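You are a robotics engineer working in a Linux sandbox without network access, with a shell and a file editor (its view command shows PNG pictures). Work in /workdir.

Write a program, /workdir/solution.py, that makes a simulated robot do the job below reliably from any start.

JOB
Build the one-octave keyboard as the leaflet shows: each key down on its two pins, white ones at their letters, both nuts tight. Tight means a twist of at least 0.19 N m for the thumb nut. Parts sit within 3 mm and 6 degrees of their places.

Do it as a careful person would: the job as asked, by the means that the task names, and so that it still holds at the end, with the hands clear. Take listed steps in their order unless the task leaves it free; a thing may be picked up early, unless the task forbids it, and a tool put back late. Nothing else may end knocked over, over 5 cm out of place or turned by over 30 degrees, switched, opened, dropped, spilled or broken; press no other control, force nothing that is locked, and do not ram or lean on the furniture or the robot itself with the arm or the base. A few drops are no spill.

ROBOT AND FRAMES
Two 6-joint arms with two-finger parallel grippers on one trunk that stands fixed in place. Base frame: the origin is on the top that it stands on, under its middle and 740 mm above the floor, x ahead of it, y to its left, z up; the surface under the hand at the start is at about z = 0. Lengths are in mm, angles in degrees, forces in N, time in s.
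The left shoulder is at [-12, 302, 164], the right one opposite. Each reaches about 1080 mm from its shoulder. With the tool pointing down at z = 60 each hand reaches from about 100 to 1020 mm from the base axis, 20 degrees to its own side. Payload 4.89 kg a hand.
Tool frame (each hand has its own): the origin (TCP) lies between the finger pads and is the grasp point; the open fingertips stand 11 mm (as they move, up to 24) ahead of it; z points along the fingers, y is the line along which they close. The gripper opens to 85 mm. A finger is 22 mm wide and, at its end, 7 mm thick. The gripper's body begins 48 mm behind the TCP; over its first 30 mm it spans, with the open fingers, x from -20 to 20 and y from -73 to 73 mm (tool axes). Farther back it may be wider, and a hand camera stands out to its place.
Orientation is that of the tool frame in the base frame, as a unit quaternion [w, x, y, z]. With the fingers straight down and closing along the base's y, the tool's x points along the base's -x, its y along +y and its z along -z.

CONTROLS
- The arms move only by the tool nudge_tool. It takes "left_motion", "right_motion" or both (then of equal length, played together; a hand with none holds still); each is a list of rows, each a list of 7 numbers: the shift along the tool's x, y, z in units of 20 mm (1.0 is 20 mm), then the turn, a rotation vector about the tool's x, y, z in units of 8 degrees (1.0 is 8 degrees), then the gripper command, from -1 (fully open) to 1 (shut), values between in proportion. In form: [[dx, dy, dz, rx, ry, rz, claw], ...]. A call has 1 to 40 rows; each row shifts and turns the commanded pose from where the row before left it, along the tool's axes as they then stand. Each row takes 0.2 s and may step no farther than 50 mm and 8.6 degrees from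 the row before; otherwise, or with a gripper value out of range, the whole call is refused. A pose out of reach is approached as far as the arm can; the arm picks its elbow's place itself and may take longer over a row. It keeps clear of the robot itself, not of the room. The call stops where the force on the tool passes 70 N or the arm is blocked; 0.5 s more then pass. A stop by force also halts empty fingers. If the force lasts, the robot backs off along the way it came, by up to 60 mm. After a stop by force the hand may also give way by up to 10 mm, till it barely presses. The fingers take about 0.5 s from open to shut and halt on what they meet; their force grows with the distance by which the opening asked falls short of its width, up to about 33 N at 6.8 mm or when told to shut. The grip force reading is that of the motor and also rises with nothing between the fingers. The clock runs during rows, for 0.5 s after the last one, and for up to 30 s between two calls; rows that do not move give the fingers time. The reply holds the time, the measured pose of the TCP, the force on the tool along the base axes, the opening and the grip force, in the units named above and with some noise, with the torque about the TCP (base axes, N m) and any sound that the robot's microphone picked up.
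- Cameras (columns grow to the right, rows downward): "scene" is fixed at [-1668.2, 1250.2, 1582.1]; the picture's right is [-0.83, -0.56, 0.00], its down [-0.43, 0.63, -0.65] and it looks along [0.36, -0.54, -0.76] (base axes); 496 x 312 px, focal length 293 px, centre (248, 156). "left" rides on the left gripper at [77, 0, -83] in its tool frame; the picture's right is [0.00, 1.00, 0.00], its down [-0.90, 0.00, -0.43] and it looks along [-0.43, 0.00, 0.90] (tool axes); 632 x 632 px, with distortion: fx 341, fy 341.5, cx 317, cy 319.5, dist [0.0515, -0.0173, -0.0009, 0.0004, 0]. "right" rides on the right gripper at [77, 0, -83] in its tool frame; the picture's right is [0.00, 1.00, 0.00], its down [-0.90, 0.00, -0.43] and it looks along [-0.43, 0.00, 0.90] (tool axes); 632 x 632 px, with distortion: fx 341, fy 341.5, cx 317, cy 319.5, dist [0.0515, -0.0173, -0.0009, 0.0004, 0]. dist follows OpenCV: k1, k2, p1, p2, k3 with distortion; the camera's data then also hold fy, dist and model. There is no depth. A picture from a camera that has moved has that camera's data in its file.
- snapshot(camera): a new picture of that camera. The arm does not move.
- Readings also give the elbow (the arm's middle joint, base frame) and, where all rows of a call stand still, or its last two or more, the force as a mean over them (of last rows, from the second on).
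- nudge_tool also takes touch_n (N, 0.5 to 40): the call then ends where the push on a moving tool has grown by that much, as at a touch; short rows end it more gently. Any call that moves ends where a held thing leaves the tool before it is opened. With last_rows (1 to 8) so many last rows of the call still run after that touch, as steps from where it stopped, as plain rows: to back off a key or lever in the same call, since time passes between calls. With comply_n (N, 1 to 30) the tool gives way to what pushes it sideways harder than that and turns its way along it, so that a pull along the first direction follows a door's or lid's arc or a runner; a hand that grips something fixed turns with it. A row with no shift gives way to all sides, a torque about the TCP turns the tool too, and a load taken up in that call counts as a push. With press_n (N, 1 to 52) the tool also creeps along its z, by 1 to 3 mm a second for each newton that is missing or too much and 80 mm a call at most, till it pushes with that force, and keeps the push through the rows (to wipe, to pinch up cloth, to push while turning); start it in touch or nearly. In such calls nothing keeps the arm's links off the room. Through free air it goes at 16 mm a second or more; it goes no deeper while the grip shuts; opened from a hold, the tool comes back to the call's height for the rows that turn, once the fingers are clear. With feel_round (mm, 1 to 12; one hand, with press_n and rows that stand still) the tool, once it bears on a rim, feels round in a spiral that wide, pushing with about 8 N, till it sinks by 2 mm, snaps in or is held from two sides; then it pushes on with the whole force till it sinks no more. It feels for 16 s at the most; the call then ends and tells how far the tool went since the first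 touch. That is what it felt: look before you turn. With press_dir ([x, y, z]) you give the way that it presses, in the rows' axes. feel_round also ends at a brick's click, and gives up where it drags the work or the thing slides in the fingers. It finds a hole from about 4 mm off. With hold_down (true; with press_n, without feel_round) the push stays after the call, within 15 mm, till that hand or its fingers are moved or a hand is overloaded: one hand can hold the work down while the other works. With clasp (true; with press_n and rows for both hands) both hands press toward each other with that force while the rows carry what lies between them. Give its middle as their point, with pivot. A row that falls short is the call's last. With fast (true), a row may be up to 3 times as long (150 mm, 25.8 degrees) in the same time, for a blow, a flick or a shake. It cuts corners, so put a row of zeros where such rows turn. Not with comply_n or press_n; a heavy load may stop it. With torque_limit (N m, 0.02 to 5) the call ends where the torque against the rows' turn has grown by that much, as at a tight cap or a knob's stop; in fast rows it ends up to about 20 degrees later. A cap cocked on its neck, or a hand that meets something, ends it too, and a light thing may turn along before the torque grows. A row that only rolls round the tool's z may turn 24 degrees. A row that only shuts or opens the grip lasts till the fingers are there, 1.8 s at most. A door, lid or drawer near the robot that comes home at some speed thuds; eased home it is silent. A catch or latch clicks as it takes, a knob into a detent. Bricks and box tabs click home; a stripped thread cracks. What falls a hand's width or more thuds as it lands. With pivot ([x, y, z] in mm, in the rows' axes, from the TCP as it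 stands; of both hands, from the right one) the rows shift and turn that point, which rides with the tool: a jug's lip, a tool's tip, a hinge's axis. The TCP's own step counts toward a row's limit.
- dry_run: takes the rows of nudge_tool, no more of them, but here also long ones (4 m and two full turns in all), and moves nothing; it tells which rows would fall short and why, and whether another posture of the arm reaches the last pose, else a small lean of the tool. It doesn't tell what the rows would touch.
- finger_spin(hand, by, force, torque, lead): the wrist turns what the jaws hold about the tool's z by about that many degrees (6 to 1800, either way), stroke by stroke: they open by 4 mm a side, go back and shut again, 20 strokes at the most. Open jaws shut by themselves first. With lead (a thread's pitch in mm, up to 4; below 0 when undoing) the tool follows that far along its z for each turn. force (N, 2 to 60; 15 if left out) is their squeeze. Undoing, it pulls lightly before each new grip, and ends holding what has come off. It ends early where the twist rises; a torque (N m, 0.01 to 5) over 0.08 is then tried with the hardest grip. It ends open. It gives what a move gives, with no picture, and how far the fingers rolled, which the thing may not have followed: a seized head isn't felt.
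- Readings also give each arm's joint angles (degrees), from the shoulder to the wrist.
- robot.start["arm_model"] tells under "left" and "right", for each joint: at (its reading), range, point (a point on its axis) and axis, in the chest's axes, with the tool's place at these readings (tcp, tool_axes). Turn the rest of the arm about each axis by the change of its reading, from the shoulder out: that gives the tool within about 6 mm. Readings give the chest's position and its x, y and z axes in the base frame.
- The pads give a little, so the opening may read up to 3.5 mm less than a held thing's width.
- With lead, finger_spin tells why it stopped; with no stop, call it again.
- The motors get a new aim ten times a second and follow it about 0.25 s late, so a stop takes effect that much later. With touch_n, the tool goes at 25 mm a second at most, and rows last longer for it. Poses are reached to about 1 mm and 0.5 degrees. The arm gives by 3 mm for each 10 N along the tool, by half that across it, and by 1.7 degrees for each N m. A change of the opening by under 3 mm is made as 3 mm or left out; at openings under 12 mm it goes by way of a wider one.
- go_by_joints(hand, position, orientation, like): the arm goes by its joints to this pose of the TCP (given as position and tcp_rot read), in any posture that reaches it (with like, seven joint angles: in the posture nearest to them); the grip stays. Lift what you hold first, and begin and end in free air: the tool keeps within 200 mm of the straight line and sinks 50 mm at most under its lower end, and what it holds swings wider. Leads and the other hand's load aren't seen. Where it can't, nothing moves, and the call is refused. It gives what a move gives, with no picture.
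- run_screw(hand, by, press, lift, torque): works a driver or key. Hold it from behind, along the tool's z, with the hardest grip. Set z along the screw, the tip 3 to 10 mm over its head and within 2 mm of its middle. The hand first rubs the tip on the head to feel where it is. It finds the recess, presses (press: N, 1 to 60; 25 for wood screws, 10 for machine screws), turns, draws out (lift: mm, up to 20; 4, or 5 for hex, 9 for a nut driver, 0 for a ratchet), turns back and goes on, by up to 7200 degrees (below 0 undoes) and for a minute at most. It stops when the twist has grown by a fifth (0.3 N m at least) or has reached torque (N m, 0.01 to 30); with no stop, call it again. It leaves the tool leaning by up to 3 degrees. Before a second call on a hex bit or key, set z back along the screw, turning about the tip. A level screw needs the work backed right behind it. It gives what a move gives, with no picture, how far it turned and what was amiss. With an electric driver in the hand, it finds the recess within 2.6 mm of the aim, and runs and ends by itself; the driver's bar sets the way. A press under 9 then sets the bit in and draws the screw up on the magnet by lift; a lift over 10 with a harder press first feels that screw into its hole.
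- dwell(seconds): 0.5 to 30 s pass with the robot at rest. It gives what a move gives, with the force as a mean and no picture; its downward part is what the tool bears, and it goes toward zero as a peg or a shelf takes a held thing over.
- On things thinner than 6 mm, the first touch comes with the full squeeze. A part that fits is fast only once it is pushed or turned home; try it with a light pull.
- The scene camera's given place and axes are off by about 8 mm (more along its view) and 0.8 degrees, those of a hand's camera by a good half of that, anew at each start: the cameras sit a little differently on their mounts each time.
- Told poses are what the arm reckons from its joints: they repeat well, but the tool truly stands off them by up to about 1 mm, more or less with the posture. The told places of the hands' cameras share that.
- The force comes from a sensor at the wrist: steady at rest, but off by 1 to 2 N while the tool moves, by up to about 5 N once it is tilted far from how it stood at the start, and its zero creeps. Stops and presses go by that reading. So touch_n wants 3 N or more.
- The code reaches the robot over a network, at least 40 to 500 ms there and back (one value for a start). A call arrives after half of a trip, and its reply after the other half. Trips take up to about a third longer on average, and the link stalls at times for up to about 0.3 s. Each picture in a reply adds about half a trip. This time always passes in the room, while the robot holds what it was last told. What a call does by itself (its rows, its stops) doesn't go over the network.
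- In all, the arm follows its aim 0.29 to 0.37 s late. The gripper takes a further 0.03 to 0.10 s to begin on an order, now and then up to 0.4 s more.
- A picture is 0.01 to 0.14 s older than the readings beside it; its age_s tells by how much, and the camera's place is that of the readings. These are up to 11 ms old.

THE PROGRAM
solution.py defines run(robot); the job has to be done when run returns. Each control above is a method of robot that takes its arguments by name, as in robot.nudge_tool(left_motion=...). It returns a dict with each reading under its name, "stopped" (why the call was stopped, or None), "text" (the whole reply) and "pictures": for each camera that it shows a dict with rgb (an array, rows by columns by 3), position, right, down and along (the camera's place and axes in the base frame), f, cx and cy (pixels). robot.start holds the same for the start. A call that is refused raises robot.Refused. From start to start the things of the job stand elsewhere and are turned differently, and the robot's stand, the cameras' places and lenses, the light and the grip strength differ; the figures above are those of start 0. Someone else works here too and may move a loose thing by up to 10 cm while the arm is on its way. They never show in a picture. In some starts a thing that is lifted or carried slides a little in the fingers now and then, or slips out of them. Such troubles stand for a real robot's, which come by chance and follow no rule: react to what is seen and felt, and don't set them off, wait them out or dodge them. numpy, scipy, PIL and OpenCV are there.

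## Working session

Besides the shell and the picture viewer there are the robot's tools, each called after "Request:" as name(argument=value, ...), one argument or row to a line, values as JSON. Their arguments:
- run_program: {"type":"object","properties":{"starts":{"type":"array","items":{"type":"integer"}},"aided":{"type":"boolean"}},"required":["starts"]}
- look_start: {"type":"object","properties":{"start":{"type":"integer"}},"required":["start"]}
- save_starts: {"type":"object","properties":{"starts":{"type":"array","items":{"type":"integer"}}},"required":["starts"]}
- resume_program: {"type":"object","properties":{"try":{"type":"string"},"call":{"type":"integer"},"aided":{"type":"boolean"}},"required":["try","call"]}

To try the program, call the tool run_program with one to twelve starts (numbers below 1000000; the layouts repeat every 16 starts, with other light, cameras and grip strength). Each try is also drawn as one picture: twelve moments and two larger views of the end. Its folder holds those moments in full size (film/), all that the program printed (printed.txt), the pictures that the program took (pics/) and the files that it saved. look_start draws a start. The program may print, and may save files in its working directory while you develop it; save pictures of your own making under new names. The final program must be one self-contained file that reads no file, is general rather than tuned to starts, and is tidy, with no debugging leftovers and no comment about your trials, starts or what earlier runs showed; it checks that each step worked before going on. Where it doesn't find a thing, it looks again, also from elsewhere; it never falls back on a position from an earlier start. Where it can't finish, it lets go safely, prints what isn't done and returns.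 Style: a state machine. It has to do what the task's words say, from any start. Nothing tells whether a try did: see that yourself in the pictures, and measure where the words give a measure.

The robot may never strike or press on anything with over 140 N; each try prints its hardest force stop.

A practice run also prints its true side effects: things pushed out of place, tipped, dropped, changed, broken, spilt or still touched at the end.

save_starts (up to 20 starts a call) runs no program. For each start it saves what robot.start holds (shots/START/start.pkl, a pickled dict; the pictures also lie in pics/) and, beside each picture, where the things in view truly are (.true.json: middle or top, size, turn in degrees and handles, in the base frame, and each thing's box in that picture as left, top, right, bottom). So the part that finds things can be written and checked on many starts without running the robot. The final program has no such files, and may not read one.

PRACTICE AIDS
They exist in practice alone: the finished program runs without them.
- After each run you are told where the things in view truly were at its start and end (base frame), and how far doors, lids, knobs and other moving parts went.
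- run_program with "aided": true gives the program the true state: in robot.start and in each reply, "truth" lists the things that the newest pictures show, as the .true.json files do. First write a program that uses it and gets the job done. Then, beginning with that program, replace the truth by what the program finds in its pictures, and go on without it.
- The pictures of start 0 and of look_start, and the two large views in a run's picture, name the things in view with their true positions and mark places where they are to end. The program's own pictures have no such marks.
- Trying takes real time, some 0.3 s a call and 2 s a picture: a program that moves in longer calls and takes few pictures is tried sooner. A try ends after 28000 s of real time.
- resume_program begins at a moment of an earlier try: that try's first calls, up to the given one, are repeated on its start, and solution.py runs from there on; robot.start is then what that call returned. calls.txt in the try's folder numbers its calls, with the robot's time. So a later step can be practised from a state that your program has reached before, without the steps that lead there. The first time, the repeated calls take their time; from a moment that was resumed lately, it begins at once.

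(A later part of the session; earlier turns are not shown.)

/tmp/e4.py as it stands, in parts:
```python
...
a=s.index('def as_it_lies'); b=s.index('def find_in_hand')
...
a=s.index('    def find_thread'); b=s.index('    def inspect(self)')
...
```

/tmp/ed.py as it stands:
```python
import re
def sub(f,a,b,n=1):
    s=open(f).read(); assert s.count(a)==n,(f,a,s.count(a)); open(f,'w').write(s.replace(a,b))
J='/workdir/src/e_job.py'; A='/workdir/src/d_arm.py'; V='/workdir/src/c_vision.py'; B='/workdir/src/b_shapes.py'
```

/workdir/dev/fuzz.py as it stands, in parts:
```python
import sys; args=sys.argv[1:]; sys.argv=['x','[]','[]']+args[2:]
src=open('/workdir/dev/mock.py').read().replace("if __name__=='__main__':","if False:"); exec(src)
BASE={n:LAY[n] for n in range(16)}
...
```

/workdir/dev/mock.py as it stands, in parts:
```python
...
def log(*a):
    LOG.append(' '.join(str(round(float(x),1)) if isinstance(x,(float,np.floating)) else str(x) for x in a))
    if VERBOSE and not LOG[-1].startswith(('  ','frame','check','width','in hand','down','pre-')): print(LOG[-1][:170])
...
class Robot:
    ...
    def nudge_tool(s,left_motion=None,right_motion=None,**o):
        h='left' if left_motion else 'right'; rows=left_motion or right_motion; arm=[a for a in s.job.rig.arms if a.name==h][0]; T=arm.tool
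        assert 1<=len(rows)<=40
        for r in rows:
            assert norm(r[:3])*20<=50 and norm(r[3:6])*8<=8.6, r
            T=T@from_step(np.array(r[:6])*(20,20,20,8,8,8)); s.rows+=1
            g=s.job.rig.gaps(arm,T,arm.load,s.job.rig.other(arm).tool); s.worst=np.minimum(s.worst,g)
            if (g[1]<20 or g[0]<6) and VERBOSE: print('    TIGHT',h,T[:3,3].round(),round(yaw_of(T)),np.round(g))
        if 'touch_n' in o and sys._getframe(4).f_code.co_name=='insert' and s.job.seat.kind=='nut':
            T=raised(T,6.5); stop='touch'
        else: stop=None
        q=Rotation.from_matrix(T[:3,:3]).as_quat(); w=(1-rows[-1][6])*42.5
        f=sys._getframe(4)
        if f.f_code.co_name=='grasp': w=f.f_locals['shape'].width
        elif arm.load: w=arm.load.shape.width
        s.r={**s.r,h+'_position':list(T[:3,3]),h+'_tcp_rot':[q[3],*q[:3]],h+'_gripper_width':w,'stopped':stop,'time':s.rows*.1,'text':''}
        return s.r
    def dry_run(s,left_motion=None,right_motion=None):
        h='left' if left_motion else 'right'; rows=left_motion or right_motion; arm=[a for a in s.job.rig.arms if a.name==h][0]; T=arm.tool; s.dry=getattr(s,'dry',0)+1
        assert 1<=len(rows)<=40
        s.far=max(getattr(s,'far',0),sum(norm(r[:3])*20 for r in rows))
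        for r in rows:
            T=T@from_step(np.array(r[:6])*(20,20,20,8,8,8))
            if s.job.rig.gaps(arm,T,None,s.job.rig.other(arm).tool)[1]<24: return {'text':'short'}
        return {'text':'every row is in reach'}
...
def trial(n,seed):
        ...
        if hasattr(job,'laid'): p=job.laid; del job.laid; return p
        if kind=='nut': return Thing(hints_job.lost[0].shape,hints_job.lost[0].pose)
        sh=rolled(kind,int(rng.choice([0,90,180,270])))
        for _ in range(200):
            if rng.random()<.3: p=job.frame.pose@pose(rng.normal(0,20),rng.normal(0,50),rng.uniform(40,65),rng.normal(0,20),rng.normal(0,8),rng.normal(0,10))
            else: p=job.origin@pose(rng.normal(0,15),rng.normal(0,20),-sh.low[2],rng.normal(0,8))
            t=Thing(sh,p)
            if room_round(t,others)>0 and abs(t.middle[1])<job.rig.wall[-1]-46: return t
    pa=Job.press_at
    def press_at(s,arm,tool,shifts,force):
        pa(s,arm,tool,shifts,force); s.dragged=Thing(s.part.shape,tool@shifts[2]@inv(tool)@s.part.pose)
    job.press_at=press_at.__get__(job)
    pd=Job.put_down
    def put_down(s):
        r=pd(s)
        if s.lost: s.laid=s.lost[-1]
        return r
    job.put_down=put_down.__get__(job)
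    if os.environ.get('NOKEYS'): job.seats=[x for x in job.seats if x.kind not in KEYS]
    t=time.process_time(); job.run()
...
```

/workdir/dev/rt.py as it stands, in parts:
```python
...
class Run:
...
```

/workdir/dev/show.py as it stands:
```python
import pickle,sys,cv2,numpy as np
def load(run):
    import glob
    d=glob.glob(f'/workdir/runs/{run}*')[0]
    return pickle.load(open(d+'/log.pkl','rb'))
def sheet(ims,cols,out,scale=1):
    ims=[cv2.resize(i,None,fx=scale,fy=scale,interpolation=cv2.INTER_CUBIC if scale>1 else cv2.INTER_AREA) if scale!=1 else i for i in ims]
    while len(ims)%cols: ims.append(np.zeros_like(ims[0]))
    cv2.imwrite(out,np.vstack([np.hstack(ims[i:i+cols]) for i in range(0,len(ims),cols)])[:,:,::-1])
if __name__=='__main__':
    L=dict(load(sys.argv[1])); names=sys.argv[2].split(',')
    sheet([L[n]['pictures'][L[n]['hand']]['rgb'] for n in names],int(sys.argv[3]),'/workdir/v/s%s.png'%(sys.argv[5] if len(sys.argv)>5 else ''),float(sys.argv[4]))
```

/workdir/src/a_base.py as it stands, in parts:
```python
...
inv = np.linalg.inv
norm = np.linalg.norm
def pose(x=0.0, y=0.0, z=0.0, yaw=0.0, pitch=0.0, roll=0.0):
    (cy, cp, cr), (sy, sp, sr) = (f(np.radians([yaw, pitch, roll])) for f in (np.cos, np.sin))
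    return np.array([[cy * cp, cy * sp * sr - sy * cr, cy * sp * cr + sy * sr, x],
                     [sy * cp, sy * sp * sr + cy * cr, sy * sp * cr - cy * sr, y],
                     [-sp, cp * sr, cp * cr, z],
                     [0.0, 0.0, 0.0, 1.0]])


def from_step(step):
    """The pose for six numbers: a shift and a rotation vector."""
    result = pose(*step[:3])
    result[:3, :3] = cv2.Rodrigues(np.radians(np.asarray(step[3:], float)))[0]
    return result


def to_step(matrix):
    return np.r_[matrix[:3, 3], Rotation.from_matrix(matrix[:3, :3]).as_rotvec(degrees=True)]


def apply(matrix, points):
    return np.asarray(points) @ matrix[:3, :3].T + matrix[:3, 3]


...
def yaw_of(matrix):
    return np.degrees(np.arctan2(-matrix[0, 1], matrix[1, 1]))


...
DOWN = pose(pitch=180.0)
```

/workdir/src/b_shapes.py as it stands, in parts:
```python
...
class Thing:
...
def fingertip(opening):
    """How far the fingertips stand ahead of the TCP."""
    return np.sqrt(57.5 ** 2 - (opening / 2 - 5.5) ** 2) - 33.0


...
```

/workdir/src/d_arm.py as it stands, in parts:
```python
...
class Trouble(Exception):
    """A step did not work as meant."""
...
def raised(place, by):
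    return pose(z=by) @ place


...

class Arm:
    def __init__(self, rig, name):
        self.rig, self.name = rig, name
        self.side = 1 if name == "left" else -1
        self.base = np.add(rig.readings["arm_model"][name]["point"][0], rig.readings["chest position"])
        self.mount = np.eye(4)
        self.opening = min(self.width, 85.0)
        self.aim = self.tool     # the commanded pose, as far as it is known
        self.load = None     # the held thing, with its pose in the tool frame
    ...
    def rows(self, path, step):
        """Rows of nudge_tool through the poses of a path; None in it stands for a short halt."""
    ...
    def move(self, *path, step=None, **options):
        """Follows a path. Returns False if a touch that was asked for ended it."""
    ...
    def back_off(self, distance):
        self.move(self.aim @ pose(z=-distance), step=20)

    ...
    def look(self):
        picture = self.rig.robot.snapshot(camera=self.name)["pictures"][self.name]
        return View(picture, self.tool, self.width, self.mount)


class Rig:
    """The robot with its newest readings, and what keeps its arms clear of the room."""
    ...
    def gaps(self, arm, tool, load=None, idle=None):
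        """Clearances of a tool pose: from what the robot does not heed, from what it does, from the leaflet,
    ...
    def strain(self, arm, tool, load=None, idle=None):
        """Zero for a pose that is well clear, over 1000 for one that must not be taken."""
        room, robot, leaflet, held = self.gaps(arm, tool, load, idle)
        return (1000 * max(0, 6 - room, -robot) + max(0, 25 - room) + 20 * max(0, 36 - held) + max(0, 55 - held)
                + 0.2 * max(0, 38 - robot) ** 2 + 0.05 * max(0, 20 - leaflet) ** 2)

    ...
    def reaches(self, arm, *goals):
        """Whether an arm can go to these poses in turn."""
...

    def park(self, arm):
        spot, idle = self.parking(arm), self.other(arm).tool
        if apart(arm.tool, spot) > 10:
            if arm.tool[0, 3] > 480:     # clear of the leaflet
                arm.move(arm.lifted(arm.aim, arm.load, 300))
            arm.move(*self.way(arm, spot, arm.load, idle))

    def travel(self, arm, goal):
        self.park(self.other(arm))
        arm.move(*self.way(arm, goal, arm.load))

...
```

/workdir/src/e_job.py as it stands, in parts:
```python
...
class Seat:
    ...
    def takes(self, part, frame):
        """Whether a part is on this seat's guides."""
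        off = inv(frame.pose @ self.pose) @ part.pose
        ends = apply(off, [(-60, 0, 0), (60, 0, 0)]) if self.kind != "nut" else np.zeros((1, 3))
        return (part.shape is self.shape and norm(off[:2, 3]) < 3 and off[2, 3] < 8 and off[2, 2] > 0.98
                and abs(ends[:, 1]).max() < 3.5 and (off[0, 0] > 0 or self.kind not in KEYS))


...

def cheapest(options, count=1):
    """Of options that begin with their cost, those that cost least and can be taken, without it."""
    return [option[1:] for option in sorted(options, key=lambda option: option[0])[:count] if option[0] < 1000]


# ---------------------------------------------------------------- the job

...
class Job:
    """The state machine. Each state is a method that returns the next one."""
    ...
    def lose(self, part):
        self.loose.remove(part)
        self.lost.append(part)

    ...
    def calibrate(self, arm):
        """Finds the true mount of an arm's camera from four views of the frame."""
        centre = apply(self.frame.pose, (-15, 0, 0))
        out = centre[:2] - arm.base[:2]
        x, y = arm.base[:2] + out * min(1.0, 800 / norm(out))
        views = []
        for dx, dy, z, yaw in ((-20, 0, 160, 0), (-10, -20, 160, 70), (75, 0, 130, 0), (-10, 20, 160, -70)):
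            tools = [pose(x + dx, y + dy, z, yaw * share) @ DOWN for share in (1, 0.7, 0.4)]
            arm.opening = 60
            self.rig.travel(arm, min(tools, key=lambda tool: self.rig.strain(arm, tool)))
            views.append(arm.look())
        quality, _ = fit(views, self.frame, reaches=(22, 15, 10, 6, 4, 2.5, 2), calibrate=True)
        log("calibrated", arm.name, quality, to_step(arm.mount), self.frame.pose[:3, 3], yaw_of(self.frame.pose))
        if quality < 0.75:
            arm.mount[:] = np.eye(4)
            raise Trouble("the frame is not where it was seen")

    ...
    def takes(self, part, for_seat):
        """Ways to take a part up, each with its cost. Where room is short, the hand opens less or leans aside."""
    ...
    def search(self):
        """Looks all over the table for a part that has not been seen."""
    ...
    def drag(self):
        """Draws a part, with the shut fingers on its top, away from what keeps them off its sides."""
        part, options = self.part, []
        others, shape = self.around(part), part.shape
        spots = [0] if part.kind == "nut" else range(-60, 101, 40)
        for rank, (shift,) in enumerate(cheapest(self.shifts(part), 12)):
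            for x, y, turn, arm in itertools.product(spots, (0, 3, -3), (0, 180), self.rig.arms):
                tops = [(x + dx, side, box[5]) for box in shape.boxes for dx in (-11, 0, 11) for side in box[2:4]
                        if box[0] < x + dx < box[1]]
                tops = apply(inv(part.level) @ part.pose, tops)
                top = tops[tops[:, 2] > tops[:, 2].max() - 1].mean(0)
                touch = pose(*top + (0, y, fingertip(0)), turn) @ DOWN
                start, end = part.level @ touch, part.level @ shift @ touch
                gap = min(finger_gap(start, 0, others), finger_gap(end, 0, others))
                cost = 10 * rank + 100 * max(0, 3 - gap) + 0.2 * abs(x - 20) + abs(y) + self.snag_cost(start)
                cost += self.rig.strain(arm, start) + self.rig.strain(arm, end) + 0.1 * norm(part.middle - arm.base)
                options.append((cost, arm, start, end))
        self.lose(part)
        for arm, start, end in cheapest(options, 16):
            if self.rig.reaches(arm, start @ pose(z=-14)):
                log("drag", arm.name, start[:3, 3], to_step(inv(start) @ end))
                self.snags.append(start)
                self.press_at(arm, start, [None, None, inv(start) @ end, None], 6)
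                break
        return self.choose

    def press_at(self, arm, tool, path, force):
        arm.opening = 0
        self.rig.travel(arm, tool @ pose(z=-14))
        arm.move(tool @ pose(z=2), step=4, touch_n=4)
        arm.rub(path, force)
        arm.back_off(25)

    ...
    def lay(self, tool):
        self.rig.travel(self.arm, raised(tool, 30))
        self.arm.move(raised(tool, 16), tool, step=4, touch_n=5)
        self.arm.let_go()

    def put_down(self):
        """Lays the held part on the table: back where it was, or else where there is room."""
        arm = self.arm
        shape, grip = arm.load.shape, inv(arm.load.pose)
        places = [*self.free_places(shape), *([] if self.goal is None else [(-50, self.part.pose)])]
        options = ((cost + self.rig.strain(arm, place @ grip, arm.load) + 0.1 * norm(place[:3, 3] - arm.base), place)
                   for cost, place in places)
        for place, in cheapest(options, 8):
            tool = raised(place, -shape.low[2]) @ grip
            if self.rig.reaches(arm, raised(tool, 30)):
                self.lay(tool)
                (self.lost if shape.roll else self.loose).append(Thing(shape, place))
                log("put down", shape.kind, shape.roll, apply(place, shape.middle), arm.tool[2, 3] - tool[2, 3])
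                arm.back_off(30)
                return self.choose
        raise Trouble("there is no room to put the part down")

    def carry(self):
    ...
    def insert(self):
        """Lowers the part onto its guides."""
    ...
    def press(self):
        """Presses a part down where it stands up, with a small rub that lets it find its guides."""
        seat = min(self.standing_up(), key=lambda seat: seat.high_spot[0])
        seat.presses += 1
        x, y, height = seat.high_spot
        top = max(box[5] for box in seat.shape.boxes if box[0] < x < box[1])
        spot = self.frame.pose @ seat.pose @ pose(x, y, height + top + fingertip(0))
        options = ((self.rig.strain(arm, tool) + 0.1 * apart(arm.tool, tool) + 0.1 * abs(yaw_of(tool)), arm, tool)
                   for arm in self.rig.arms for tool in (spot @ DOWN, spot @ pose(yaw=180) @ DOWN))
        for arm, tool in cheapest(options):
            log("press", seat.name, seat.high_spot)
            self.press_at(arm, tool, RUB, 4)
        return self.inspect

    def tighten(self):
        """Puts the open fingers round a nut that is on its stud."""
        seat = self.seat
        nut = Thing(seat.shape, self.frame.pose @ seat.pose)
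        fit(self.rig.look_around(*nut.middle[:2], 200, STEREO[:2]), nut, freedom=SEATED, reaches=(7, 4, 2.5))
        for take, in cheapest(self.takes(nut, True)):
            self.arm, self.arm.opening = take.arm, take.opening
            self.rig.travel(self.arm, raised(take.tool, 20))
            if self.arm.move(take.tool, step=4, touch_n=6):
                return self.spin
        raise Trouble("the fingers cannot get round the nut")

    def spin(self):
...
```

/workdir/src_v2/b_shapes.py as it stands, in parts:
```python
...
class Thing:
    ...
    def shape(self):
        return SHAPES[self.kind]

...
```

```bash
cd /workdir; cat > /tmp/e3.py <<'E'
import sys; sys.path.insert(0,'/tmp')
from ed import *
sub(J,'''def cheapest(options, count=1):
    """Of options that begin with their cost, those that cost least and can be taken, without it."""
    return [option[1:] for option in sorted(options, key=lambda option: option[0])[:count] if option[0] < 1000]


''','')
sub(A,'''class Arm:''','''def cheapest(options, count):
    """Of options that begin with their cost, those that cost least and can be taken, without it."""
    return [option[1:] for option in sorted(options, key=lambda option: option[0])[:count] if option[0] < 1000]


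class Arm:''')
sub(A,'''    def park(self, arm):''','''    def best_in_reach(self, options):
        """Of options that begin with a cost, an arm and a pose, the cheapest one that the arm can go to."""
        for option in cheapest(options, 16):
            if self.reaches(*option[:2]):
                return option
        raise Trouble("no hand has a free way")

    def park(self, arm):''')
sub(J,'''        views = []
        for dx, dy, z, yaw in ((-20, 0, 160, 0), (-10, -20, 160, 70), (75, 0, 130, 0), (-10, 20, 160, -70)):
            tools = [pose(x + dx, y + dy, z, yaw * share) @ DOWN for share in (1, 0.7, 0.4)]
            arm.opening = 60
            self.rig.travel(arm, min(tools, key=lambda tool: self.rig.strain(arm, tool)))
            views.append(arm.look())
''','''        arm.opening, views = 60, []
        for dx, dy, z, yaw in ((-20, 0, 160, 0), (-10, -20, 160, 70), (75, 0, 130, 0), (-10, 20, 160, -70)):
            options = []
            for ahead, aside, share in itertools.product((0, 25, 50, 75), (0, 35, 70), {yaw, 0.7 * yaw, 0.4 * yaw}):
                tool = pose(x + dx + ahead, y + dy + arm.side * aside, z, share) @ DOWN
                options.append((self.rig.strain(arm, tool) + 0.5 * (ahead + aside + abs(yaw - share)), arm, tool))
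            self.rig.travel(*self.rig.best_in_reach(options))
            views.append(arm.look())
'''.replace('share','turn'))
sub(J,'''                options.append((cost, arm, start, end))
        self.lose(part)
        for arm, start, end in cheapest(options, 16):
            if self.rig.reaches(arm, start @ pose(z=-14)):
                log("drag", arm.name, start[:3, 3], to_step(inv(start) @ end))
                self.snags.append(start)
                self.press_at(arm, start, [None, None, inv(start) @ end, None], 6)
                break
        return self.choose
''','''                options.append((cost, arm, raised(start, HOVER), inv(start) @ end))
        self.lose(part)
        arm, above, shift = self.rig.best_in_reach(options)
        log("drag", arm.name, above[:3, 3], to_step(shift))
        self.snags.append(raised(above, -HOVER))
        self.press_below(arm, above, [None, None, shift, None], 6)
        return self.choose
''')
sub(J,'''    def press_at(self, arm, tool, path, force):
        arm.opening = 0
        self.rig.travel(arm, tool @ pose(z=-14))
        arm.move(tool @ pose(z=2), step=4, touch_n=4)
''','''    def press_below(self, arm, above, path, force):
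        """Comes down from a pose with the fingers shut, and rubs along a path on what they touch."""
        arm.opening = 0
        self.rig.travel(arm, above)
        arm.move(raised(above, -HOVER - 2), step=4, touch_n=4)
''')
sub(J,'''RUB = (''','''HOVER = 14.0     # how far over a part the fingers stop before they press on it
RUB = (''')
sub(J,'''height + top + fingertip(0))
''','''height + top + fingertip(0) + HOVER)
''')
sub(J,'''        for arm, tool in cheapest(options):
            log("press", seat.name, seat.high_spot)
            self.press_at(arm, tool, RUB, 4)
''','''        log("press", seat.name, seat.high_spot)
        self.press_below(*self.rig.best_in_reach(options), RUB, 4)
''')
sub(J,'''        for take, in cheapest(self.takes(nut, True)):
            self.arm, self.arm.opening = take.arm, take.opening
            self.rig.travel(self.arm, raised(take.tool, 20))
            if self.arm.move(take.tool, step=4, touch_n=6):
                return self.spin
        raise Trouble("the fingers cannot get round the nut")
''','''        options = ((cost, take.arm, raised(take.tool, 20), take) for cost, take in self.takes(nut, True))
        self.arm, above, take = self.rig.best_in_reach(options)
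        self.arm.opening = take.opening
        self.rig.travel(self.arm, above)
        if not self.arm.move(take.tool, step=4, touch_n=6):
            raise Trouble("the fingers cannot get round the nut")
        return self.spin
''')
sub(J,'''        options = ((cost + self.rig.strain(arm, place @ grip, arm.load) + 0.1 * norm(place[:3, 3] - arm.base), place)
                   for cost, place in places)
        for place, in cheapest(options, 8):
            tool = raised(place, -shape.low[2]) @ grip
            if self.rig.reaches(arm, raised(tool, 30)):
                self.lay(tool)
                (self.lost if shape.roll else self.loose).append(Thing(shape, place))
                log("put down", shape.kind, shape.roll, apply(place, shape.middle), arm.tool[2, 3] - tool[2, 3])
                arm.back_off(30)
                return self.choose
        raise Trouble("there is no room to put the part down")
''','''        options = ((cost + self.rig.strain(arm, place @ grip, arm.load) + 0.1 * norm(place[:3, 3] - arm.base),
                    arm, raised(place, 30 - shape.low[2]) @ grip, place) for cost, place in places)
        _, above, place = self.rig.best_in_reach(options)
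        self.lay(raised(above, -30))
        (self.lost if shape.roll else self.loose).append(Thing(shape, place))
        log("put down", shape.kind, shape.roll, apply(place, shape.middle), arm.tool[2, 3] - above[2, 3] + 30)
        arm.back_off(30)
        return self.choose
''')
M='/workdir/dev/mock.py'
sub(M,'pa=Job.press_at','pa=Job.press_below'); sub(M,'job.press_at=press_at','job.press_below=press_at')
E
python3 /tmp/e3.py; python3 dev/release.py v; grep -n "cheapest(" src/*.py | cut -c1-150; (timeout 560 python3 dev/fuzz.py "[103,106,111,113]" 0 > /tmp/f1.txt 2>&1 &  timeout 560 python3 dev/fuzz.py "[114,130,136,144]" 0 > /tmp/f2.txt 2>&1; wait); cat > /tmp/show.sh <<'E'
cat "$@" | grep -v "^The keyboard is built\|^The step" | sed 's/rows //; s/drops 0 meet 0//; s/the //g; s/ key//g' | cut -c1-330
E
sh /tmp/show.sh /tmp/f1.txt /tmp/f2.txt
```

```text
1868 lines
src/d_arm.py:41:def cheapest(options, count):
src/d_arm.py:353:        for option in cheapest(options, 16):
src/e_job.py:318:        holds = cheapest(((cost, hold) for cost, hold in plain_grips(shape) if abs(hold[0, 3] - grip[0, 3]) > 47), 2)
src/e_job.py:320:        for (place,), yaw in itertools.product(cheapest(self.free_places(shape), 24)[::4], range(0, 360, 20)):
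src/e_job.py:405:            for take, goal in cheapest(ways, 16):
src/e_job.py:418:        for rank, (shift,) in enumerate(cheapest(self.shifts(part), 12)):
src/e_job.py:490:        for giving, taking, hold, shape in cheapest(ways, 10):
src/e_job.py:522:        for place, in cheapest(options, 12):grep: (standard input): binary file matches
```

```bash
cd /workdir; pgrep -af fuzz.py; sed -i 's/grep -v/grep -av/' /tmp/show.sh; sh /tmp/show.sh /tmp/f1.txt /tmp/f2.txt | tr -d '\000'
```

```text
9553 timeout 1700 python3 dev/fuzz.py range(100,130) 0
9554 timeout 1700 python3 dev/fuzz.py range(130,160) 0
# 103 [ 308. -403.] -4 [[124.0, -100.0], [25.0, -165.0]]
 start 7 0 1420 gaps [  8.  31. -27.  33.] cpu 31  drag 0 dry 158 0 1407 put [] lean [('G', '-10.0')] []
# 106 [ 293. -431.] 10 [[114.0, 256.0], [179.0, 298.0]]
 start 10 0 1731 gaps [  6.  40. -28.  19.] cpu 61  drag 0 dry 177 0 1370 put ['G', 'nut', 'nut'] lean [('G', '-10.0')] []
# 111 [ 304. -247.] -2 [[11.0, 103.0], [127.0, 171.0]]
 start 15 0 1644 gaps [19. 28. 33. 34.] cpu 103  drag 0 dry 186 12 1970 put ['nut', 'nut'] lean [('G', '-10.0')] []
# 113 [ 302. -421.] -8 [[149.0, -223.0], [33.0, -69.0]]

Not done: felt rail, C sharp, D sharp, F sharp, G sharp, A sharp, C, D, E, F, G, A, B, stop rail, left nut, right nut
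 start 10 0 611 gaps [ 27.  50. 129. 100.] cpu 9  drag 0 dry 121 32 823 put [] lean [] ['left arm has no free way', 'left arm has no free way', 'left arm has no free way', 'left arm has no free way', 'left arm has no free way', 'left arm has no free way', 'left arm has no free way', 'left arm has no free way']
# 123 [ 294. -384.] 1 [[101.0, -27.0], [119.0, -76.0]]
Not done: felt rail, C sharp, D sharp, F sharp, G sharp, A sharp, C, D, E, F, G, A, B, stop rail, left nut, right nut
 start 11 0 50 gaps [ 27. 100. 139. 100.] cpu 3  drag 0 dry 50 32 500 put [] lean [] ['right arm has no free way', 'right arm has no free way', 'right arm has no free way', 'right arm has no free way', 'right arm has no free way', 'right arm has no free way', 'right arm has no free way', 'right arm has no free way']
# 124 [354. -25.] -4 [[167.0, 240.0], [65.0, -140.0]]
 start 12 0 1533 gaps [ 24.  27. -16.  58.] cpu 39  drag 0 dry 158 0 1219 put ['nut'] lean [] []
# 125 [ 330. -303.] -1 [[15.0, -197.0], [129.0, 149.0]]
 start 13 0 1664 gaps [-13.  36. -63.  48.] cpu 99  drag 0 dry 288 128 1553 put ['nut', 'nut'] lean [('G', '-10.0')] []
# 126 [ 367. -458.] 8 [[157.0, 120.0], [54.0, 187.0]]
 start 14 0 1520 gaps [ 10.  40. -34.  45.] cpu 33  drag 0 dry 157 0 1597 put ['nut'] lean [('G', '-10.0')] []
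# 127 [ 307. -346.] -2 [[98.0, -122.0], [65.0, -19.0]]
# 114 [ 302. -282.] 3 [[35.0, 89.0], [167.0, 222.0]]
 start 2 0 1630 gaps [-13.  28. -63.  34.] cpu 43  drag 0 dry 167 0 1561 put ['nut'] lean [('G', '-10.0')] []
# 130 [ 296. -343.] 1 [[94.0, 266.0], [82.0, -260.0]]
 start 2 0 1641 gaps [  6.  37. -24.  21.] cpu 78  drag 0 dry 176 0 1788 put ['sharp', 'nut', 'nut'] lean [('G', '-10.0')] []
# 136 [ 296. -434.] 6 [[53.0, -188.0], [33.0, 127.0]]
 start 8 0 1621 gaps [ 10.  32. -37.  22.] cpu 101  drag 0 dry 264 96 1692 put ['nut', 'nut'] lean [('G', '-10.0')] []
# 144 [ 295. -346.] 2 [[119.0, 243.0], [178.0, -173.0]]
 start 0 0 1540 gaps [-13.  31. -63.  16.] cpu 37  drag 0 dry 165 0 1288 put ['nut'] lean [('G', '-10.0')] []

 start 2 0 1626 gaps [ 6. 35.  0. 39.] cpu 41  drag 0 dry 162 0 1286 put ['G', 'nut'] lean [('G', '-10.0')] []
# 147 [ 354. -186.] -1 [[79.0, 125.0], [116.0, 18.0]]
 start 3 0 1448 gaps [  6.  36. -17.  20.] cpu 31  drag 0 dry 152 0 1248 put [] lean [] []
# 148 [ 335. -135.] 2 [[74.0, -65.0], [29.0, 84.0]]
 start 4 0 1592 gaps [-11.  25. -61.  44.] cpu 61  drag 1 dry 165 0 1663 put [] lean [('G', '-10.0')] []
# 149 [ 311. -384.] 4 [[200.0, -79.0], [91.0, 113.0]]
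 start 5 0 1420 gaps [ -9.  24. -59.  39.] cpu 32  drag 0 dry 150 0 1517 put [] lean [('G', '-10.0')] []
# 150 [ 366. -113.] 6 [[131.0, -172.0], [162.0, 234.0]]
 start 6 0 1508 gaps [ 8. 26. 18. 57.] cpu 27  drag 0 dry 159 0 1194 put ['nut'] lean [('G', '-10.0')] []
# 151 [ 320. -149.] 4 [[209.0, 63.0], [169.0, 282.0]]
 start 7 0 1552 gaps [ 6. 40.  7. 50.] cpu 40  drag 0 dry 164 0 1292 put ['G', 'nut'] lean [('G', '-10.0')] []
# 152 [ 311. -466.] 1 [[146.0, -216.0], [105.0, 231.0]]
Not done: felt rail, C sharp, D sharp, F sharp, G sharp, A sharp, C, D, E, F, G, A, B, stop rail, left nut, right nut
 start 8 0 659 gaps [ 27.  28. 129. 100.] cpu 12  drag 0 dry 121 32 914 put [] lean [] ['left arm has no free way', 'left arm has no free way', 'left arm has no free way', 'left arm has no free way', 'left arm has no free way', 'left arm has no free way', 'left arm has no free way', 'left arm has no free way']
# 153 [ 335. -437.] 3 [[184.0, -132.0], [148.0, 287.0]]
 start 9 0 1643 gaps [ -8.  28. -58.  52.] cpu 27  drag 0 dry 157 0 1286 put ['nut'] lean [('G', '-10.0')] []
# 154 [ 344. -392.] -5 [[196.0, 37.0], [22.0, -232.0]]
 start 10 0 1454 gaps [22. 27. -8. 56.] cpu 22  drag 0 dry 155 0 1314 put ['nut'] lean [('F', '10.0')] []
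# 155 [ 358. -316.] 0 [[167.0, -88.0], [21.0, 246.0]]
```

```bash
cd /workdir; kill 9553 9554 9555 9556; sleep 1; pgrep -af fuzz.py; sed -i "s/if (g\[1\]<20 or g\[0\]<6) and VERBOSE/if (g[1]<20 or g[0]<6 or g[3]<30) and VERBOSE/" dev/mock.py; (timeout 500 python3 dev/fuzz.py "[147]" 0 v > /tmp/g1.txt 2>&1 &  timeout 500 python3 dev/fuzz.py "[113]" 0 v > /tmp/g2.txt 2>&1; wait); grep -B3 -A1 TIGHT /tmp/g1.txt | cut -c1-150; tail -2 /tmp/g1.txt;  grep -v "^lifted\|^scan" /tmp/g2.txt | cut -c1-150 | head -70
```

```text
lifted [ 0.  0.  0.  0.  0. -0.]
===== the key E 80.8
plan right E [ 264.41 -485.52    9.  ] [62.    0.   31.49  0.   -0.    0.  ] False 0.0
    TIGHT right [ 332. -496.   50.] -5 [  6.  68.  95. 100.]
    TIGHT right [ 332. -496.   69.] -5 [  8.  80. 106.  20.]
    TIGHT right [ 332. -496.   69.] -5 [  8.  80. 106.  20.]
    TIGHT right [ 332. -496.   69.] -5 [  8.  80. 106.  20.]
lifted [ 0.  0. -0. -0.  0.  0.]
The keyboard is built.
 start 3 0 rows 1448 gaps [  6.  36. -17.  20.] cpu 26 drops 0 meet 0 drag 0 dry 160 0 1248 put [] lean [] []
# 113 [ 302. -421.] -8 [[149.0, -223.0], [33.0, -69.0]]
calibrated right 1.0 [0. 0. 0. 0. 0. 0.] [ 302.37 -420.51    0.  ] -7.8
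calibrated left 1.0 [0. 0. 0. 0. 0. 0.] [ 302.37 -420.51    0.  ] -7.8
===== the felt rail 19.2
plan right felt rail [462.73 -30.67   7.  ] [-12.     0.    27.39   0.    -0.     0.  ] False 0.0
===== the key C sharp 28.2
plan right sharp [ 181.49 -164.16   14.35] [62.   0.  27.5  0.  -0.   0. ] False 0.0
===== the key D sharp 35.1
plan right sharp [ 379.81 -206.61   14.35] [62.   0.  27.5  0.  -0.   0. ] False 0.0
===== the key F sharp 41.8
plan right sharp [ 307.41 -268.42   14.35] [22.   0.  27.5  0.  -0.   0. ] False 0.0
===== the key G sharp 48.2
plan right sharp [ 308.98 -128.73   14.35] [62.   0.  27.5  0.  -0.   0. ] False 0.0
===== the key A sharp 57.7
plan right sharp [410.47 -77.4   14.35] [62.   0.  27.5  0.  -0.   0. ] False 0.0
===== the key C 66.6
plan right C [ 349.66 -607.46    9.  ] [78.    0.   31.49  0.   -0.    0.  ] False 0.0
===== the key D 73.0
plan right D [ 366.52 -817.21    9.  ] [62.    0.   31.49  0.   -0.    0.  ] False 0.0
===== the key E 81.3
plan right E [ 366.44 -720.74    9.  ] [62.    0.   31.49  0.   -0.    0.  ] False 0.0
    TIGHT right [ 365. -410.  145.] -8 [ 14. 113. 127.  26.]
    TIGHT right [ 365. -410.  145.] -8 [ 14. 113. 127.  26.]
    TIGHT right [ 365. -410.  145.] -8 [ 14. 113. 127.  26.]
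===== the key F 92.2
plan right F [ 277.82 -575.07    9.  ] [40.   0.  31.5  0.  -0.   0. ] False 10.0
    TIGHT right [ 339. -440.  144.] -7 [ 17.  85. 130.  29.]
    TIGHT right [ 341. -421.  144.] -8 [ 15.  87. 129.  27.]
    TIGHT right [ 341. -421.  144.] -8 [ 15.  87. 129.  27.]
    TIGHT right [ 341. -421.  144.] -8 [ 15.  87. 129.  27.]
===== the key G 98.3
plan right G [ 338.67 -897.89    9.  ] [62.   0.  31.5  0.  -0.   0. ] False -10.0
===== the key A 106.3
plan right A [ 329.22 -659.64    9.  ] [62.   0.  31.5  0.  -0.   0. ] False 0.0
===== the key B 112.8
plan right B [ 334.37 -780.82    9.  ] [62.   0.  31.5  0.  -0.   0. ] False 0.0
===== the stop rail 122.6
plan right stop rail [313.45  42.48   7.  ] [-12.     0.    27.24   0.    -0.     0.  ] False 0.0
===== the left nut 131.8
dry 16 short
dry 17 short
dry 18 short
dry 16 short
dry 17 short
dry 18 short
dry 20 short
dry 20 short
dry 21 short
dry 16 short
dry 17 short
dry 18 short
dry 20 short
dry 20 short
dry 21 short
dry 20 short
dry 20 short
dry 21 short
dry 16 short
dry 17 short
dry 18 short
dry 16 short
dry 17 short
dry 18 short
dry 20 short
dry 20 short
dry 21 short
dry 16 short
dry 17 short
dry 18 short
dry 16 short
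```

```bash
cd /workdir; grep -v "^lifted\|^scan" /tmp/g2.txt | cut -c1-250 | sed -n '/left nut/,$p' | sed 's/^dry.*/dry/' | uniq -c | head -50; (timeout 3000 python3 dev/fuzz.py "[123,152,127]+list(range(160,190))" 0 > /tmp/h1.txt 2>&1 &  timeout 3000 python3 dev/fuzz.py "range(190,222)" 0 > /tmp/h2.txt 2>&1 &) ; sleep 500; sh /tmp/show.sh /tmp/h1.txt /tmp/h2.txt
```

```text
      1 ===== the left nut 131.8
     48 dry
      1 plan right nut [ 149.   -222.95    6.5 ] [  -0.43   -0.75   28.83  -12.56   -7.25 -119.49] True -0.0
      1 put down nut 0 [287.36 -21.89   6.5 ] 0.0
      1 ===== the left nut 138.6
      1 plan right nut [287.36 -21.89   6.5 ] [  0.     0.    27.07  -0.    -0.   -15.  ] False 0.0
      1 stopped: touch
      1 nut height 6.5
      1 {'stopped': 'the twist at the wrist rose to the torque asked for', 'time': 144.70000000000002} [ 345.71 -325.53   99.57] 25.1
      1 ===== the right nut 145.9
     48 dry
      1 plan right nut [ 32.63 -68.54   6.5 ] [  2.5   -4.33  31.54  12.56  -7.25 119.49] True 0.0
      1 put down nut 0 [287.36  -9.89   6.5 ] 0.0
      1 ===== the right nut 153.6
      1 plan right nut [287.36  -9.89   6.5 ] [  0.     0.    27.07  -0.    -0.   -15.  ] False 0.0
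      1 stopped: touch
      1 nut height 6.5
      1 {'stopped': 'the twist at the wrist rose to the torque asked for', 'time': 161.10000000000002} [ 318.47 -523.67   99.57] 25.1
      1 The keyboard is built.
      1  start 1 0 rows 1636 gaps [  7.  25. -43.  26.] cpu 82 drops 0 meet 0 drag 0 dry 264 96 1437 put ['nut', 'nut'] lean [('F', '10.0'), ('G', '-10.0')] []
# 123 [ 294. -384.] 1 [[101.0, -27.0], [119.0, -76.0]]
 start 11 0 1514 gaps [-14.  30. -64.  21.] cpu 46  drag 0 dry 163 0 1244 put ['sharp'] lean [('G', '-10.0')] []
# 152 [ 311. -466.] 1 [[146.0, -216.0], [105.0, 231.0]]
 start 8 0 1566 gaps [  9.  32. -33.  40.] cpu 31  drag 0 dry 170 0 1322 put ['nut', 'nut'] lean [('G', '-10.0')] []
# 127 [ 307. -346.] -2 [[98.0, -122.0], [65.0, -19.0]]
# 190 [297. -15.] -3 [[67.0, -55.0], [71.0, 252.0]]
 start 14 0 1613 gaps [  5.  25. -37.  20.] cpu 30  drag 0 dry 167 3 1437 put ['nut'] lean [('F', '10.0')] []
# 191 [ 355. -442.] -2 [[146.0, 85.0], [125.0, -97.0]]
 start 15 0 1482 gaps [  2.  36. -48.  57.] cpu 31  drag 0 dry 163 0 1566 put ['F'] lean [('G', '-10.0')] []
# 192 [ 340. -486.] -5 [[183.0, 205.0], [78.0, 51.0]]
 start 0 0 1525 gaps [-13.  30. -63.  66.] cpu 26  drag 0 dry 165 0 1474 put ['nut'] lean [('G', '-10.0')] []
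# 193 [ 311. -152.] 0 [[109.0, 284.0], [80.0, -63.0]]
 start 1 0 1564 gaps [ -5.  28. -55.  48.] cpu 30  drag 0 dry 169 0 1705 put ['nut'] lean [] []
# 194 [ 361. -364.] 3 [[169.0, 43.0], [129.0, 55.0]]
 start 2 0 1467 gaps [  5.  34. -32.  54.] cpu 24  drag 0 dry 160 0 1627 put [] lean [('G', '-10.0')] []
# 195 [ 297. -114.] -2 [[93.0, -207.0], [53.0, -187.0]]
 start 3 0 1639 gaps [-13.  32. -63.  53.] cpu 38  drag 0 dry 170 0 1425 put ['nut', 'nut'] lean [('F', '10.0')] []
# 196 [ 324. -141.] -3 [[84.0, -82.0], [138.0, 120.0]]
 start 4 0 1554 gaps [  5.  29. -34.  20.] cpu 24  drag 0 dry 162 0 1284 put [] lean [('D', '-10.0'), ('F', '-10.0'), ('G', '-10.0')] []
# 197 [ 354. -106.] -4 [[140.0, 62.0], [189.0, 286.0]]
 start 5 0 1640 gaps [ 22.  37. -10.  61.] cpu 26  drag 0 dry 167 0 1193 put ['nut'] lean [] []
# 198 [ 357. -448.] -6 [[68.0, -191.0], [86.0, 146.0]]
 start 6 0 1571 gaps [18. 26. -7. 69.] cpu 27  drag 0 dry 163 0 1638 put ['nut'] lean [('G', '-10.0')] []
# 199 [ 340. -454.] 0 [[49.0, -113.0], [141.0, -314.0]]
 start 7 0 1568 gaps [-13.  29. -63.  52.] cpu 48  drag 0 dry 163 0 1221 put ['nut'] lean [('G', '-10.0')] []
# 200 [ 344. -476.] 1 [[152.0, -126.0], [31.0, -175.0]]
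 start 8 0 1621 gaps [-13.  36. -63.  55.] cpu 81  drag 0 dry 232 48 1590 put ['sharp', 'nut'] lean [('G', '-10.0')] []
# 201 [ 334. -256.] -3 [[30.0, 274.0], [24.0, 167.0]]
 start 9 0 1653 gaps [-13.  28. -63.  44.] cpu 72  drag 0 dry 234 64 1845 put ['nut', 'nut'] lean [] []
# 202 [326. -98.] -1 [[156.0, -259.0], [28.0, 194.0]]
```

```bash
cd /workdir; timeout 300 python3 -u dev/fuzz.py "[127]" 0 v > /tmp/g1.txt 2>&1; grep -v "^lifted\|^scan" /tmp/g1.txt | cut -c1-170 | sed 's/^dry.*/dry/' | uniq -c | head -70; sh /tmp/show.sh /tmp/h1.txt | tail -n +5
```

```text
      1 # 127 [ 307. -346.] -2 [[98.0, -122.0], [65.0, -19.0]]
      1 calibrated right 1.0 [0. 0. 0. 0. 0. 0.] [ 307.19 -346.32    0.  ] -1.7
      1 calibrated left 1.0 [0. 0. 0. 0. 0. 0.] [ 307.19 -346.32    0.  ] -1.7
      1 ===== the felt rail 18.5
      1 plan right felt rail [375.54  30.37   7.  ] [ 12.     0.    27.39   0.    -0.   180.  ] False 0.0
      1 ===== the key C sharp 27.7
      1 plan right sharp [ 351.26 -178.09   14.35] [62.   0.  27.5  0.  -0.   0. ] False 0.0
      1 ===== the key D sharp 33.8
      1 plan right sharp [264.46 -49.82  14.35] [62.   0.  27.5  0.  -0.   0. ] False 0.0
      1 ===== the key F sharp 41.1
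      1 plan right sharp [359.19 -84.97  14.35] [62.   0.  27.5  0.  -0.   0. ] False 0.0
      1 ===== the key G sharp 48.2
      1 plan right sharp [ 431.39 -130.37   14.35] [62.   0.  27.5  0.  -0.   0. ] False 0.0
      1 ===== the key A sharp 56.0
      1 plan right sharp [337.96 -12.77  14.35] [62.   0.  27.5  0.  -0.   0. ] False 0.0
      1 ===== the key C 63.7
      1 plan right C [ 295.05 -542.6     9.  ] [62.    0.   31.49  0.   -0.    0.  ] False 0.0
      1 ===== the key D 70.4
      1 plan right D [ 343.78 -732.62    9.  ] [62.    0.   31.49  0.   -0.    0.  ] False 0.0
      1 ===== the key E 78.6
      1 plan right E [ 314.06 -630.62    9.  ] [62.    0.   31.49  0.   -0.    0.  ] False 0.0
      1 ===== the key F 86.0
      1 plan right F [ 320.98 -502.7     9.  ] [62.   0.  31.5  0.  -0.   0. ] False 0.0
      1 ===== the key G 92.2
      1 plan right G [ 297.46 -805.69    9.  ] [62.   0.  31.5  0.  -0.   0. ] False -10.0
      1 ===== the key A 100.1
      1 plan right A [ 347.64 -592.84    9.  ] [62.   0.  31.5  0.  -0.   0. ] False 0.0
      1 ===== the key B 110.8
      1 plan right B [ 318.31 -674.35    9.  ] [62.   0.  31.5  0.  -0.   0. ] False 0.0
      1 ===== the stop rail 117.8
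      1 plan right stop rail [448.21 118.     7.  ] [-12.     0.    27.24   0.    -0.     0.  ] False 0.0
      1 ===== the left nut 127.8
      1 plan right nut [  97.57 -122.22    6.5 ] [ 0.    0.   27.07  0.   -0.    0.  ] False 0.0
      1 stopped: touch
      1 nut height 6.5
      1 {'stopped': 'the twist at the wrist rose to the torque asked for', 'time': 133.1} [ 340.13 -247.25   99.57] 25.1
      1 ===== the right nut 134.3
    171 dry
      1 TROUBLE no hand has a free way
      1 The step drag did not work: no hand has a free way
      1 ===== the right nut 135.2
      1 seek nut 65.2 -18.8
      1 found (0, array([ 65.19, -18.75,   6.5 ]), array([0., 0., 0.]))
      1 ===== the right nut 137.7
    175 dry
      1 TROUBLE no hand has a free way
      1 The step drag did not work: no hand has a free way
      1 ===== the right nut 139.1
      1 seek nut 65.2 -18.8
      1 found (0, array([ 65.19, -18.75,   6.5 ]), array([0., 0., 0.]))
      1 ===== the right nut 141.6
     48 dry
# 127 [ 307. -346.] -2 [[98.0, -122.0], [65.0, -19.0]]
```

```bash
cd /workdir; pkill -f "dev/fuzz.py \[123"; cat > dev/t44.py <<'E'
import sys; sys.path.insert(0,'/workdir/dev')
from rt import *
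out=[]
for d in sorted(glob.glob('/workdir/runs/02[012]_*')):
    name=d.split('/')[-1]; r=Run(name)
    class R: start=r.start
    rig=Rig(R,lambda:[]); rig.wall={1:2000,-1:2000}; rd=r.start
    for i,(n,k,rep) in enumerate(r.calls):
        if 'left_position' in rep: rd=rep
        if n!='dry_run': continue
        h='left' if 'left_motion' in k else 'right'; arm=next(a for a in rig.arms if a.name==h); rows=k[h+'_motion']; arm.opening=round((1-rows[-1][6])*42.5)
        T=tool(rd,h); idle=tool(rd,'right' if h=='left' else 'left'); m=re.search(r'row (\d+):',rep['text']); P=[]
        for row in rows: T=T@from_step(np.array(row[:6])*(20,20,20,8,8,8)); P.append(T)
        if m:
            T=P[int(m[1])-1]; out.append((1,rig.gaps(arm,T,None,idle)[1],name,i,h,T[:3,3].round(),round(yaw_of(T))))
        else:
            P=[T for T in P if T[0,3]<330 or T[2,3]>200]
            if P:
                g=[rig.gaps(arm,T,None,idle)[1] for T in P]; T=P[np.argmin(g)]; out.append((0,min(g),name,i,h,T[:3,3].round(),round(yaw_of(T))))
for s in (0,1): print(s,np.histogram([o[1] for o in out if o[0]==s],[-200,0,10,14,18,20,22,24,26,28,30,34,38,45,60,1000])[0])
for o in sorted((o for o in out if not o[0]),key=lambda o:o[1])[:8]: print(o)
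seen=set()
for o in sorted((o for o in out if o[0]),key=lambda o:-o[1]):
    if (o[2],o[3]//60) not in seen: seen.add((o[2],o[3]//60)); print(o)
E
timeout 560 python3 dev/t44.py;  sh /tmp/show.sh /tmp/h2.txt | tail -n +25
```

```text
0 [   1    0    0    0    0    1    1    3    6    9   35   44  105  187 3633]
1 [  0   0   0   0  64 128   0   0   0   0   0   0   0   0   0]
(0, np.float64(-18.783933726275396), '021_start306', 87, 'right', array([290.,  -1., 208.]), 0)
(0, np.float64(21.96775301482743), '021_start314', 609, 'right', array([ 47., -65.,  27.]), 135)
(0, np.float64(22.0739340729517), '021_start309', 374, 'left', array([396.,  76., 204.]), 0)
(0, np.float64(24.532282364583835), '021_start306', 28, 'left', array([ 268., -289.,  160.]), 0)
(0, np.float64(25.06880752329235), '022_start402', 28, 'left', array([ 267., -288.,  160.]), 0)
(0, np.float64(25.98374375039485), '021_start307', 107, 'left', array([401.,  51., 203.]), 0)
(0, np.float64(26.4236307533655), '022_start404', 614, 'right', array([ 285., -576.,   31.]), -9)
(0, np.float64(26.478405916067317), '022_start406', 203, 'left', array([226., 280.,  68.]), 3)
(1, np.float64(21.5933760176718), '021_start304', 565, 'left', array([200., 217.,  27.]), -30)
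(1, np.float64(21.5933760176718), '021_start304', 610, 'left', array([200., 217.,  27.]), 75)
(1, np.float64(20.959691947860108), '022_start400', 590, 'left', array([202., 218.,  27.]), -60)
(1, np.float64(20.959691947860108), '022_start400', 600, 'left', array([202., 218.,  27.]), -60)
(1, np.float64(18.852995472680192), '022_start412', 710, 'right', array([ 163., -198.,   27.]), -90)
(1, np.float64(18.852995472680078), '022_start412', 720, 'right', array([ 163., -198.,   27.]), 90)
# 202 [326. -98.] -1 [[156.0, -259.0], [28.0, 194.0]]
 start 10 0 1543 gaps [  4.  32. -46.  47.] cpu 56  drag 0 dry 172 0 1693 put ['nut', 'nut'] lean [('G', '-10.0')] []
# 203 [ 318. -448.] 6 [[207.0, -282.0], [47.0, -93.0]]
 start 11 0 1532 gaps [  3.  33. -47.  44.] cpu 36  drag 0 dry 163 0 1220 put ['nut'] lean [('G', '-10.0')] []
# 204 [ 357. -193.] 4 [[134.0, 298.0], [72.0, -255.0]]
 start 12 0 1635 gaps [-13.  26. -63.  46.] cpu 38  drag 0 dry 172 0 1737 put ['nut', 'nut'] lean [('G', '-10.0')] []
# 205 [309. -95.] 2 [[39.0, 96.0], [63.0, -324.0]]
```

```bash
cd /workdir; pkill -f "dev/fuzz.py"; cat > /tmp/e4.py <<'E'
import sys; sys.path.insert(0,'/tmp')
from ed import *
sub(A,'''                + 0.2 * max(0, 38 - robot) ** 2 + 0.05''','''                + 50 * max(0, 24 - robot) + 0.2 * max(0, 38 - robot) ** 2 + 0.05''')
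sub('/workdir/dev/mock.py','[1]<24: return','[1]<22: return')
E
python3 /tmp/e4.py; (timeout 250 python3 -u dev/fuzz.py "[127]" 0 v > /tmp/g1.txt 2>&1 & timeout 250 python3 -u dev/fuzz.py "[205]" 0 v > /tmp/g2.txt 2>&1; wait); for f in /tmp/g1.txt /tmp/g2.txt; do grep -v "^lifted\|^scan" $f | cut -c1-170 | sed -n '/left nut/,$p' | sed 's/^dry.*/dry/' | uniq -c | head -30; done
```

```text
      1 ===== the left nut 127.8
      1 plan right nut [  97.57 -122.22    6.5 ] [ 0.    0.   27.07  0.   -0.    0.  ] False 0.0
      1 stopped: touch
      1 nut height 6.5
      1 {'stopped': 'the twist at the wrist rose to the torque asked for', 'time': 133.1} [ 340.13 -247.25   99.57] 25.1
      1 ===== the right nut 134.3
    157 dry
      1 TROUBLE no hand has a free way
      1 The step drag did not work: no hand has a free way
      1 ===== the right nut 135.2
      1 seek nut 65.2 -18.8
      1 found (0, array([ 65.19, -18.75,   6.5 ]), array([0., 0., 0.]))
      1 ===== the right nut 137.7
    163 dry
      1 TROUBLE no hand has a free way
      1 The step drag did not work: no hand has a free way
      1 ===== the right nut 139.1
      1 seek nut 65.2 -18.8
      1 found (0, array([ 65.19, -18.75,   6.5 ]), array([0., 0., 0.]))
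      1 ===== the right nut 141.6
    163 dry
      1 TROUBLE no hand has a free way
      1 The step drag did not work: no hand has a free way
      1 ===== the right nut 143.0
      1 seek nut 65.2 -18.8
      1 found (0, array([ 65.19, -18.75,   6.5 ]), array([0., 0., 0.]))
      1 ===== the right nut 145.5
     40 dry
      1 ===== the left nut 131.3
      1 plan left nut [38.83 95.81  6.5 ] [   0.      0.     27.07   -0.     -0.   -120.  ] False 0.0
      1 stopped: touch
      1 nut height 6.5
      1 {'stopped': 'the twist at the wrist rose to the torque asked for', 'time': 137.6} [335.35   6.02  99.57] 25.1
      1 ===== the right nut 139.4
     24 dry
      1 TROUBLE no hand has a free way
      1 The step drag did not work: no hand has a free way
      1 ===== the right nut 141.2
      1 seek nut 63.3 -324.1
      1 found (0, array([  63.33, -324.14,    6.5 ]), array([0., 0., 0.]))
      1 ===== the right nut 143.3
     24 dry
      1 TROUBLE no hand has a free way
      1 The step drag did not work: no hand has a free way
      1 ===== the right nut 143.3
      1 seek nut 63.3 -324.1
      1 found (0, array([  63.33, -324.14,    6.5 ]), array([0., 0., 0.]))
      1 ===== the right nut 144.9
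     24 dry
      1 TROUBLE no hand has a free way
      1 The step drag did not work: no hand has a free way
      1 ===== the right nut 144.9
      1 seek nut 63.3 -324.1
      1 found (0, array([  63.33, -324.14,    6.5 ]), array([0., 0., 0.]))
      1 ===== the right nut 146.5
     24 dry
      1 TROUBLE no hand has a free way
      1 The step drag did not work: no hand has a free way
```

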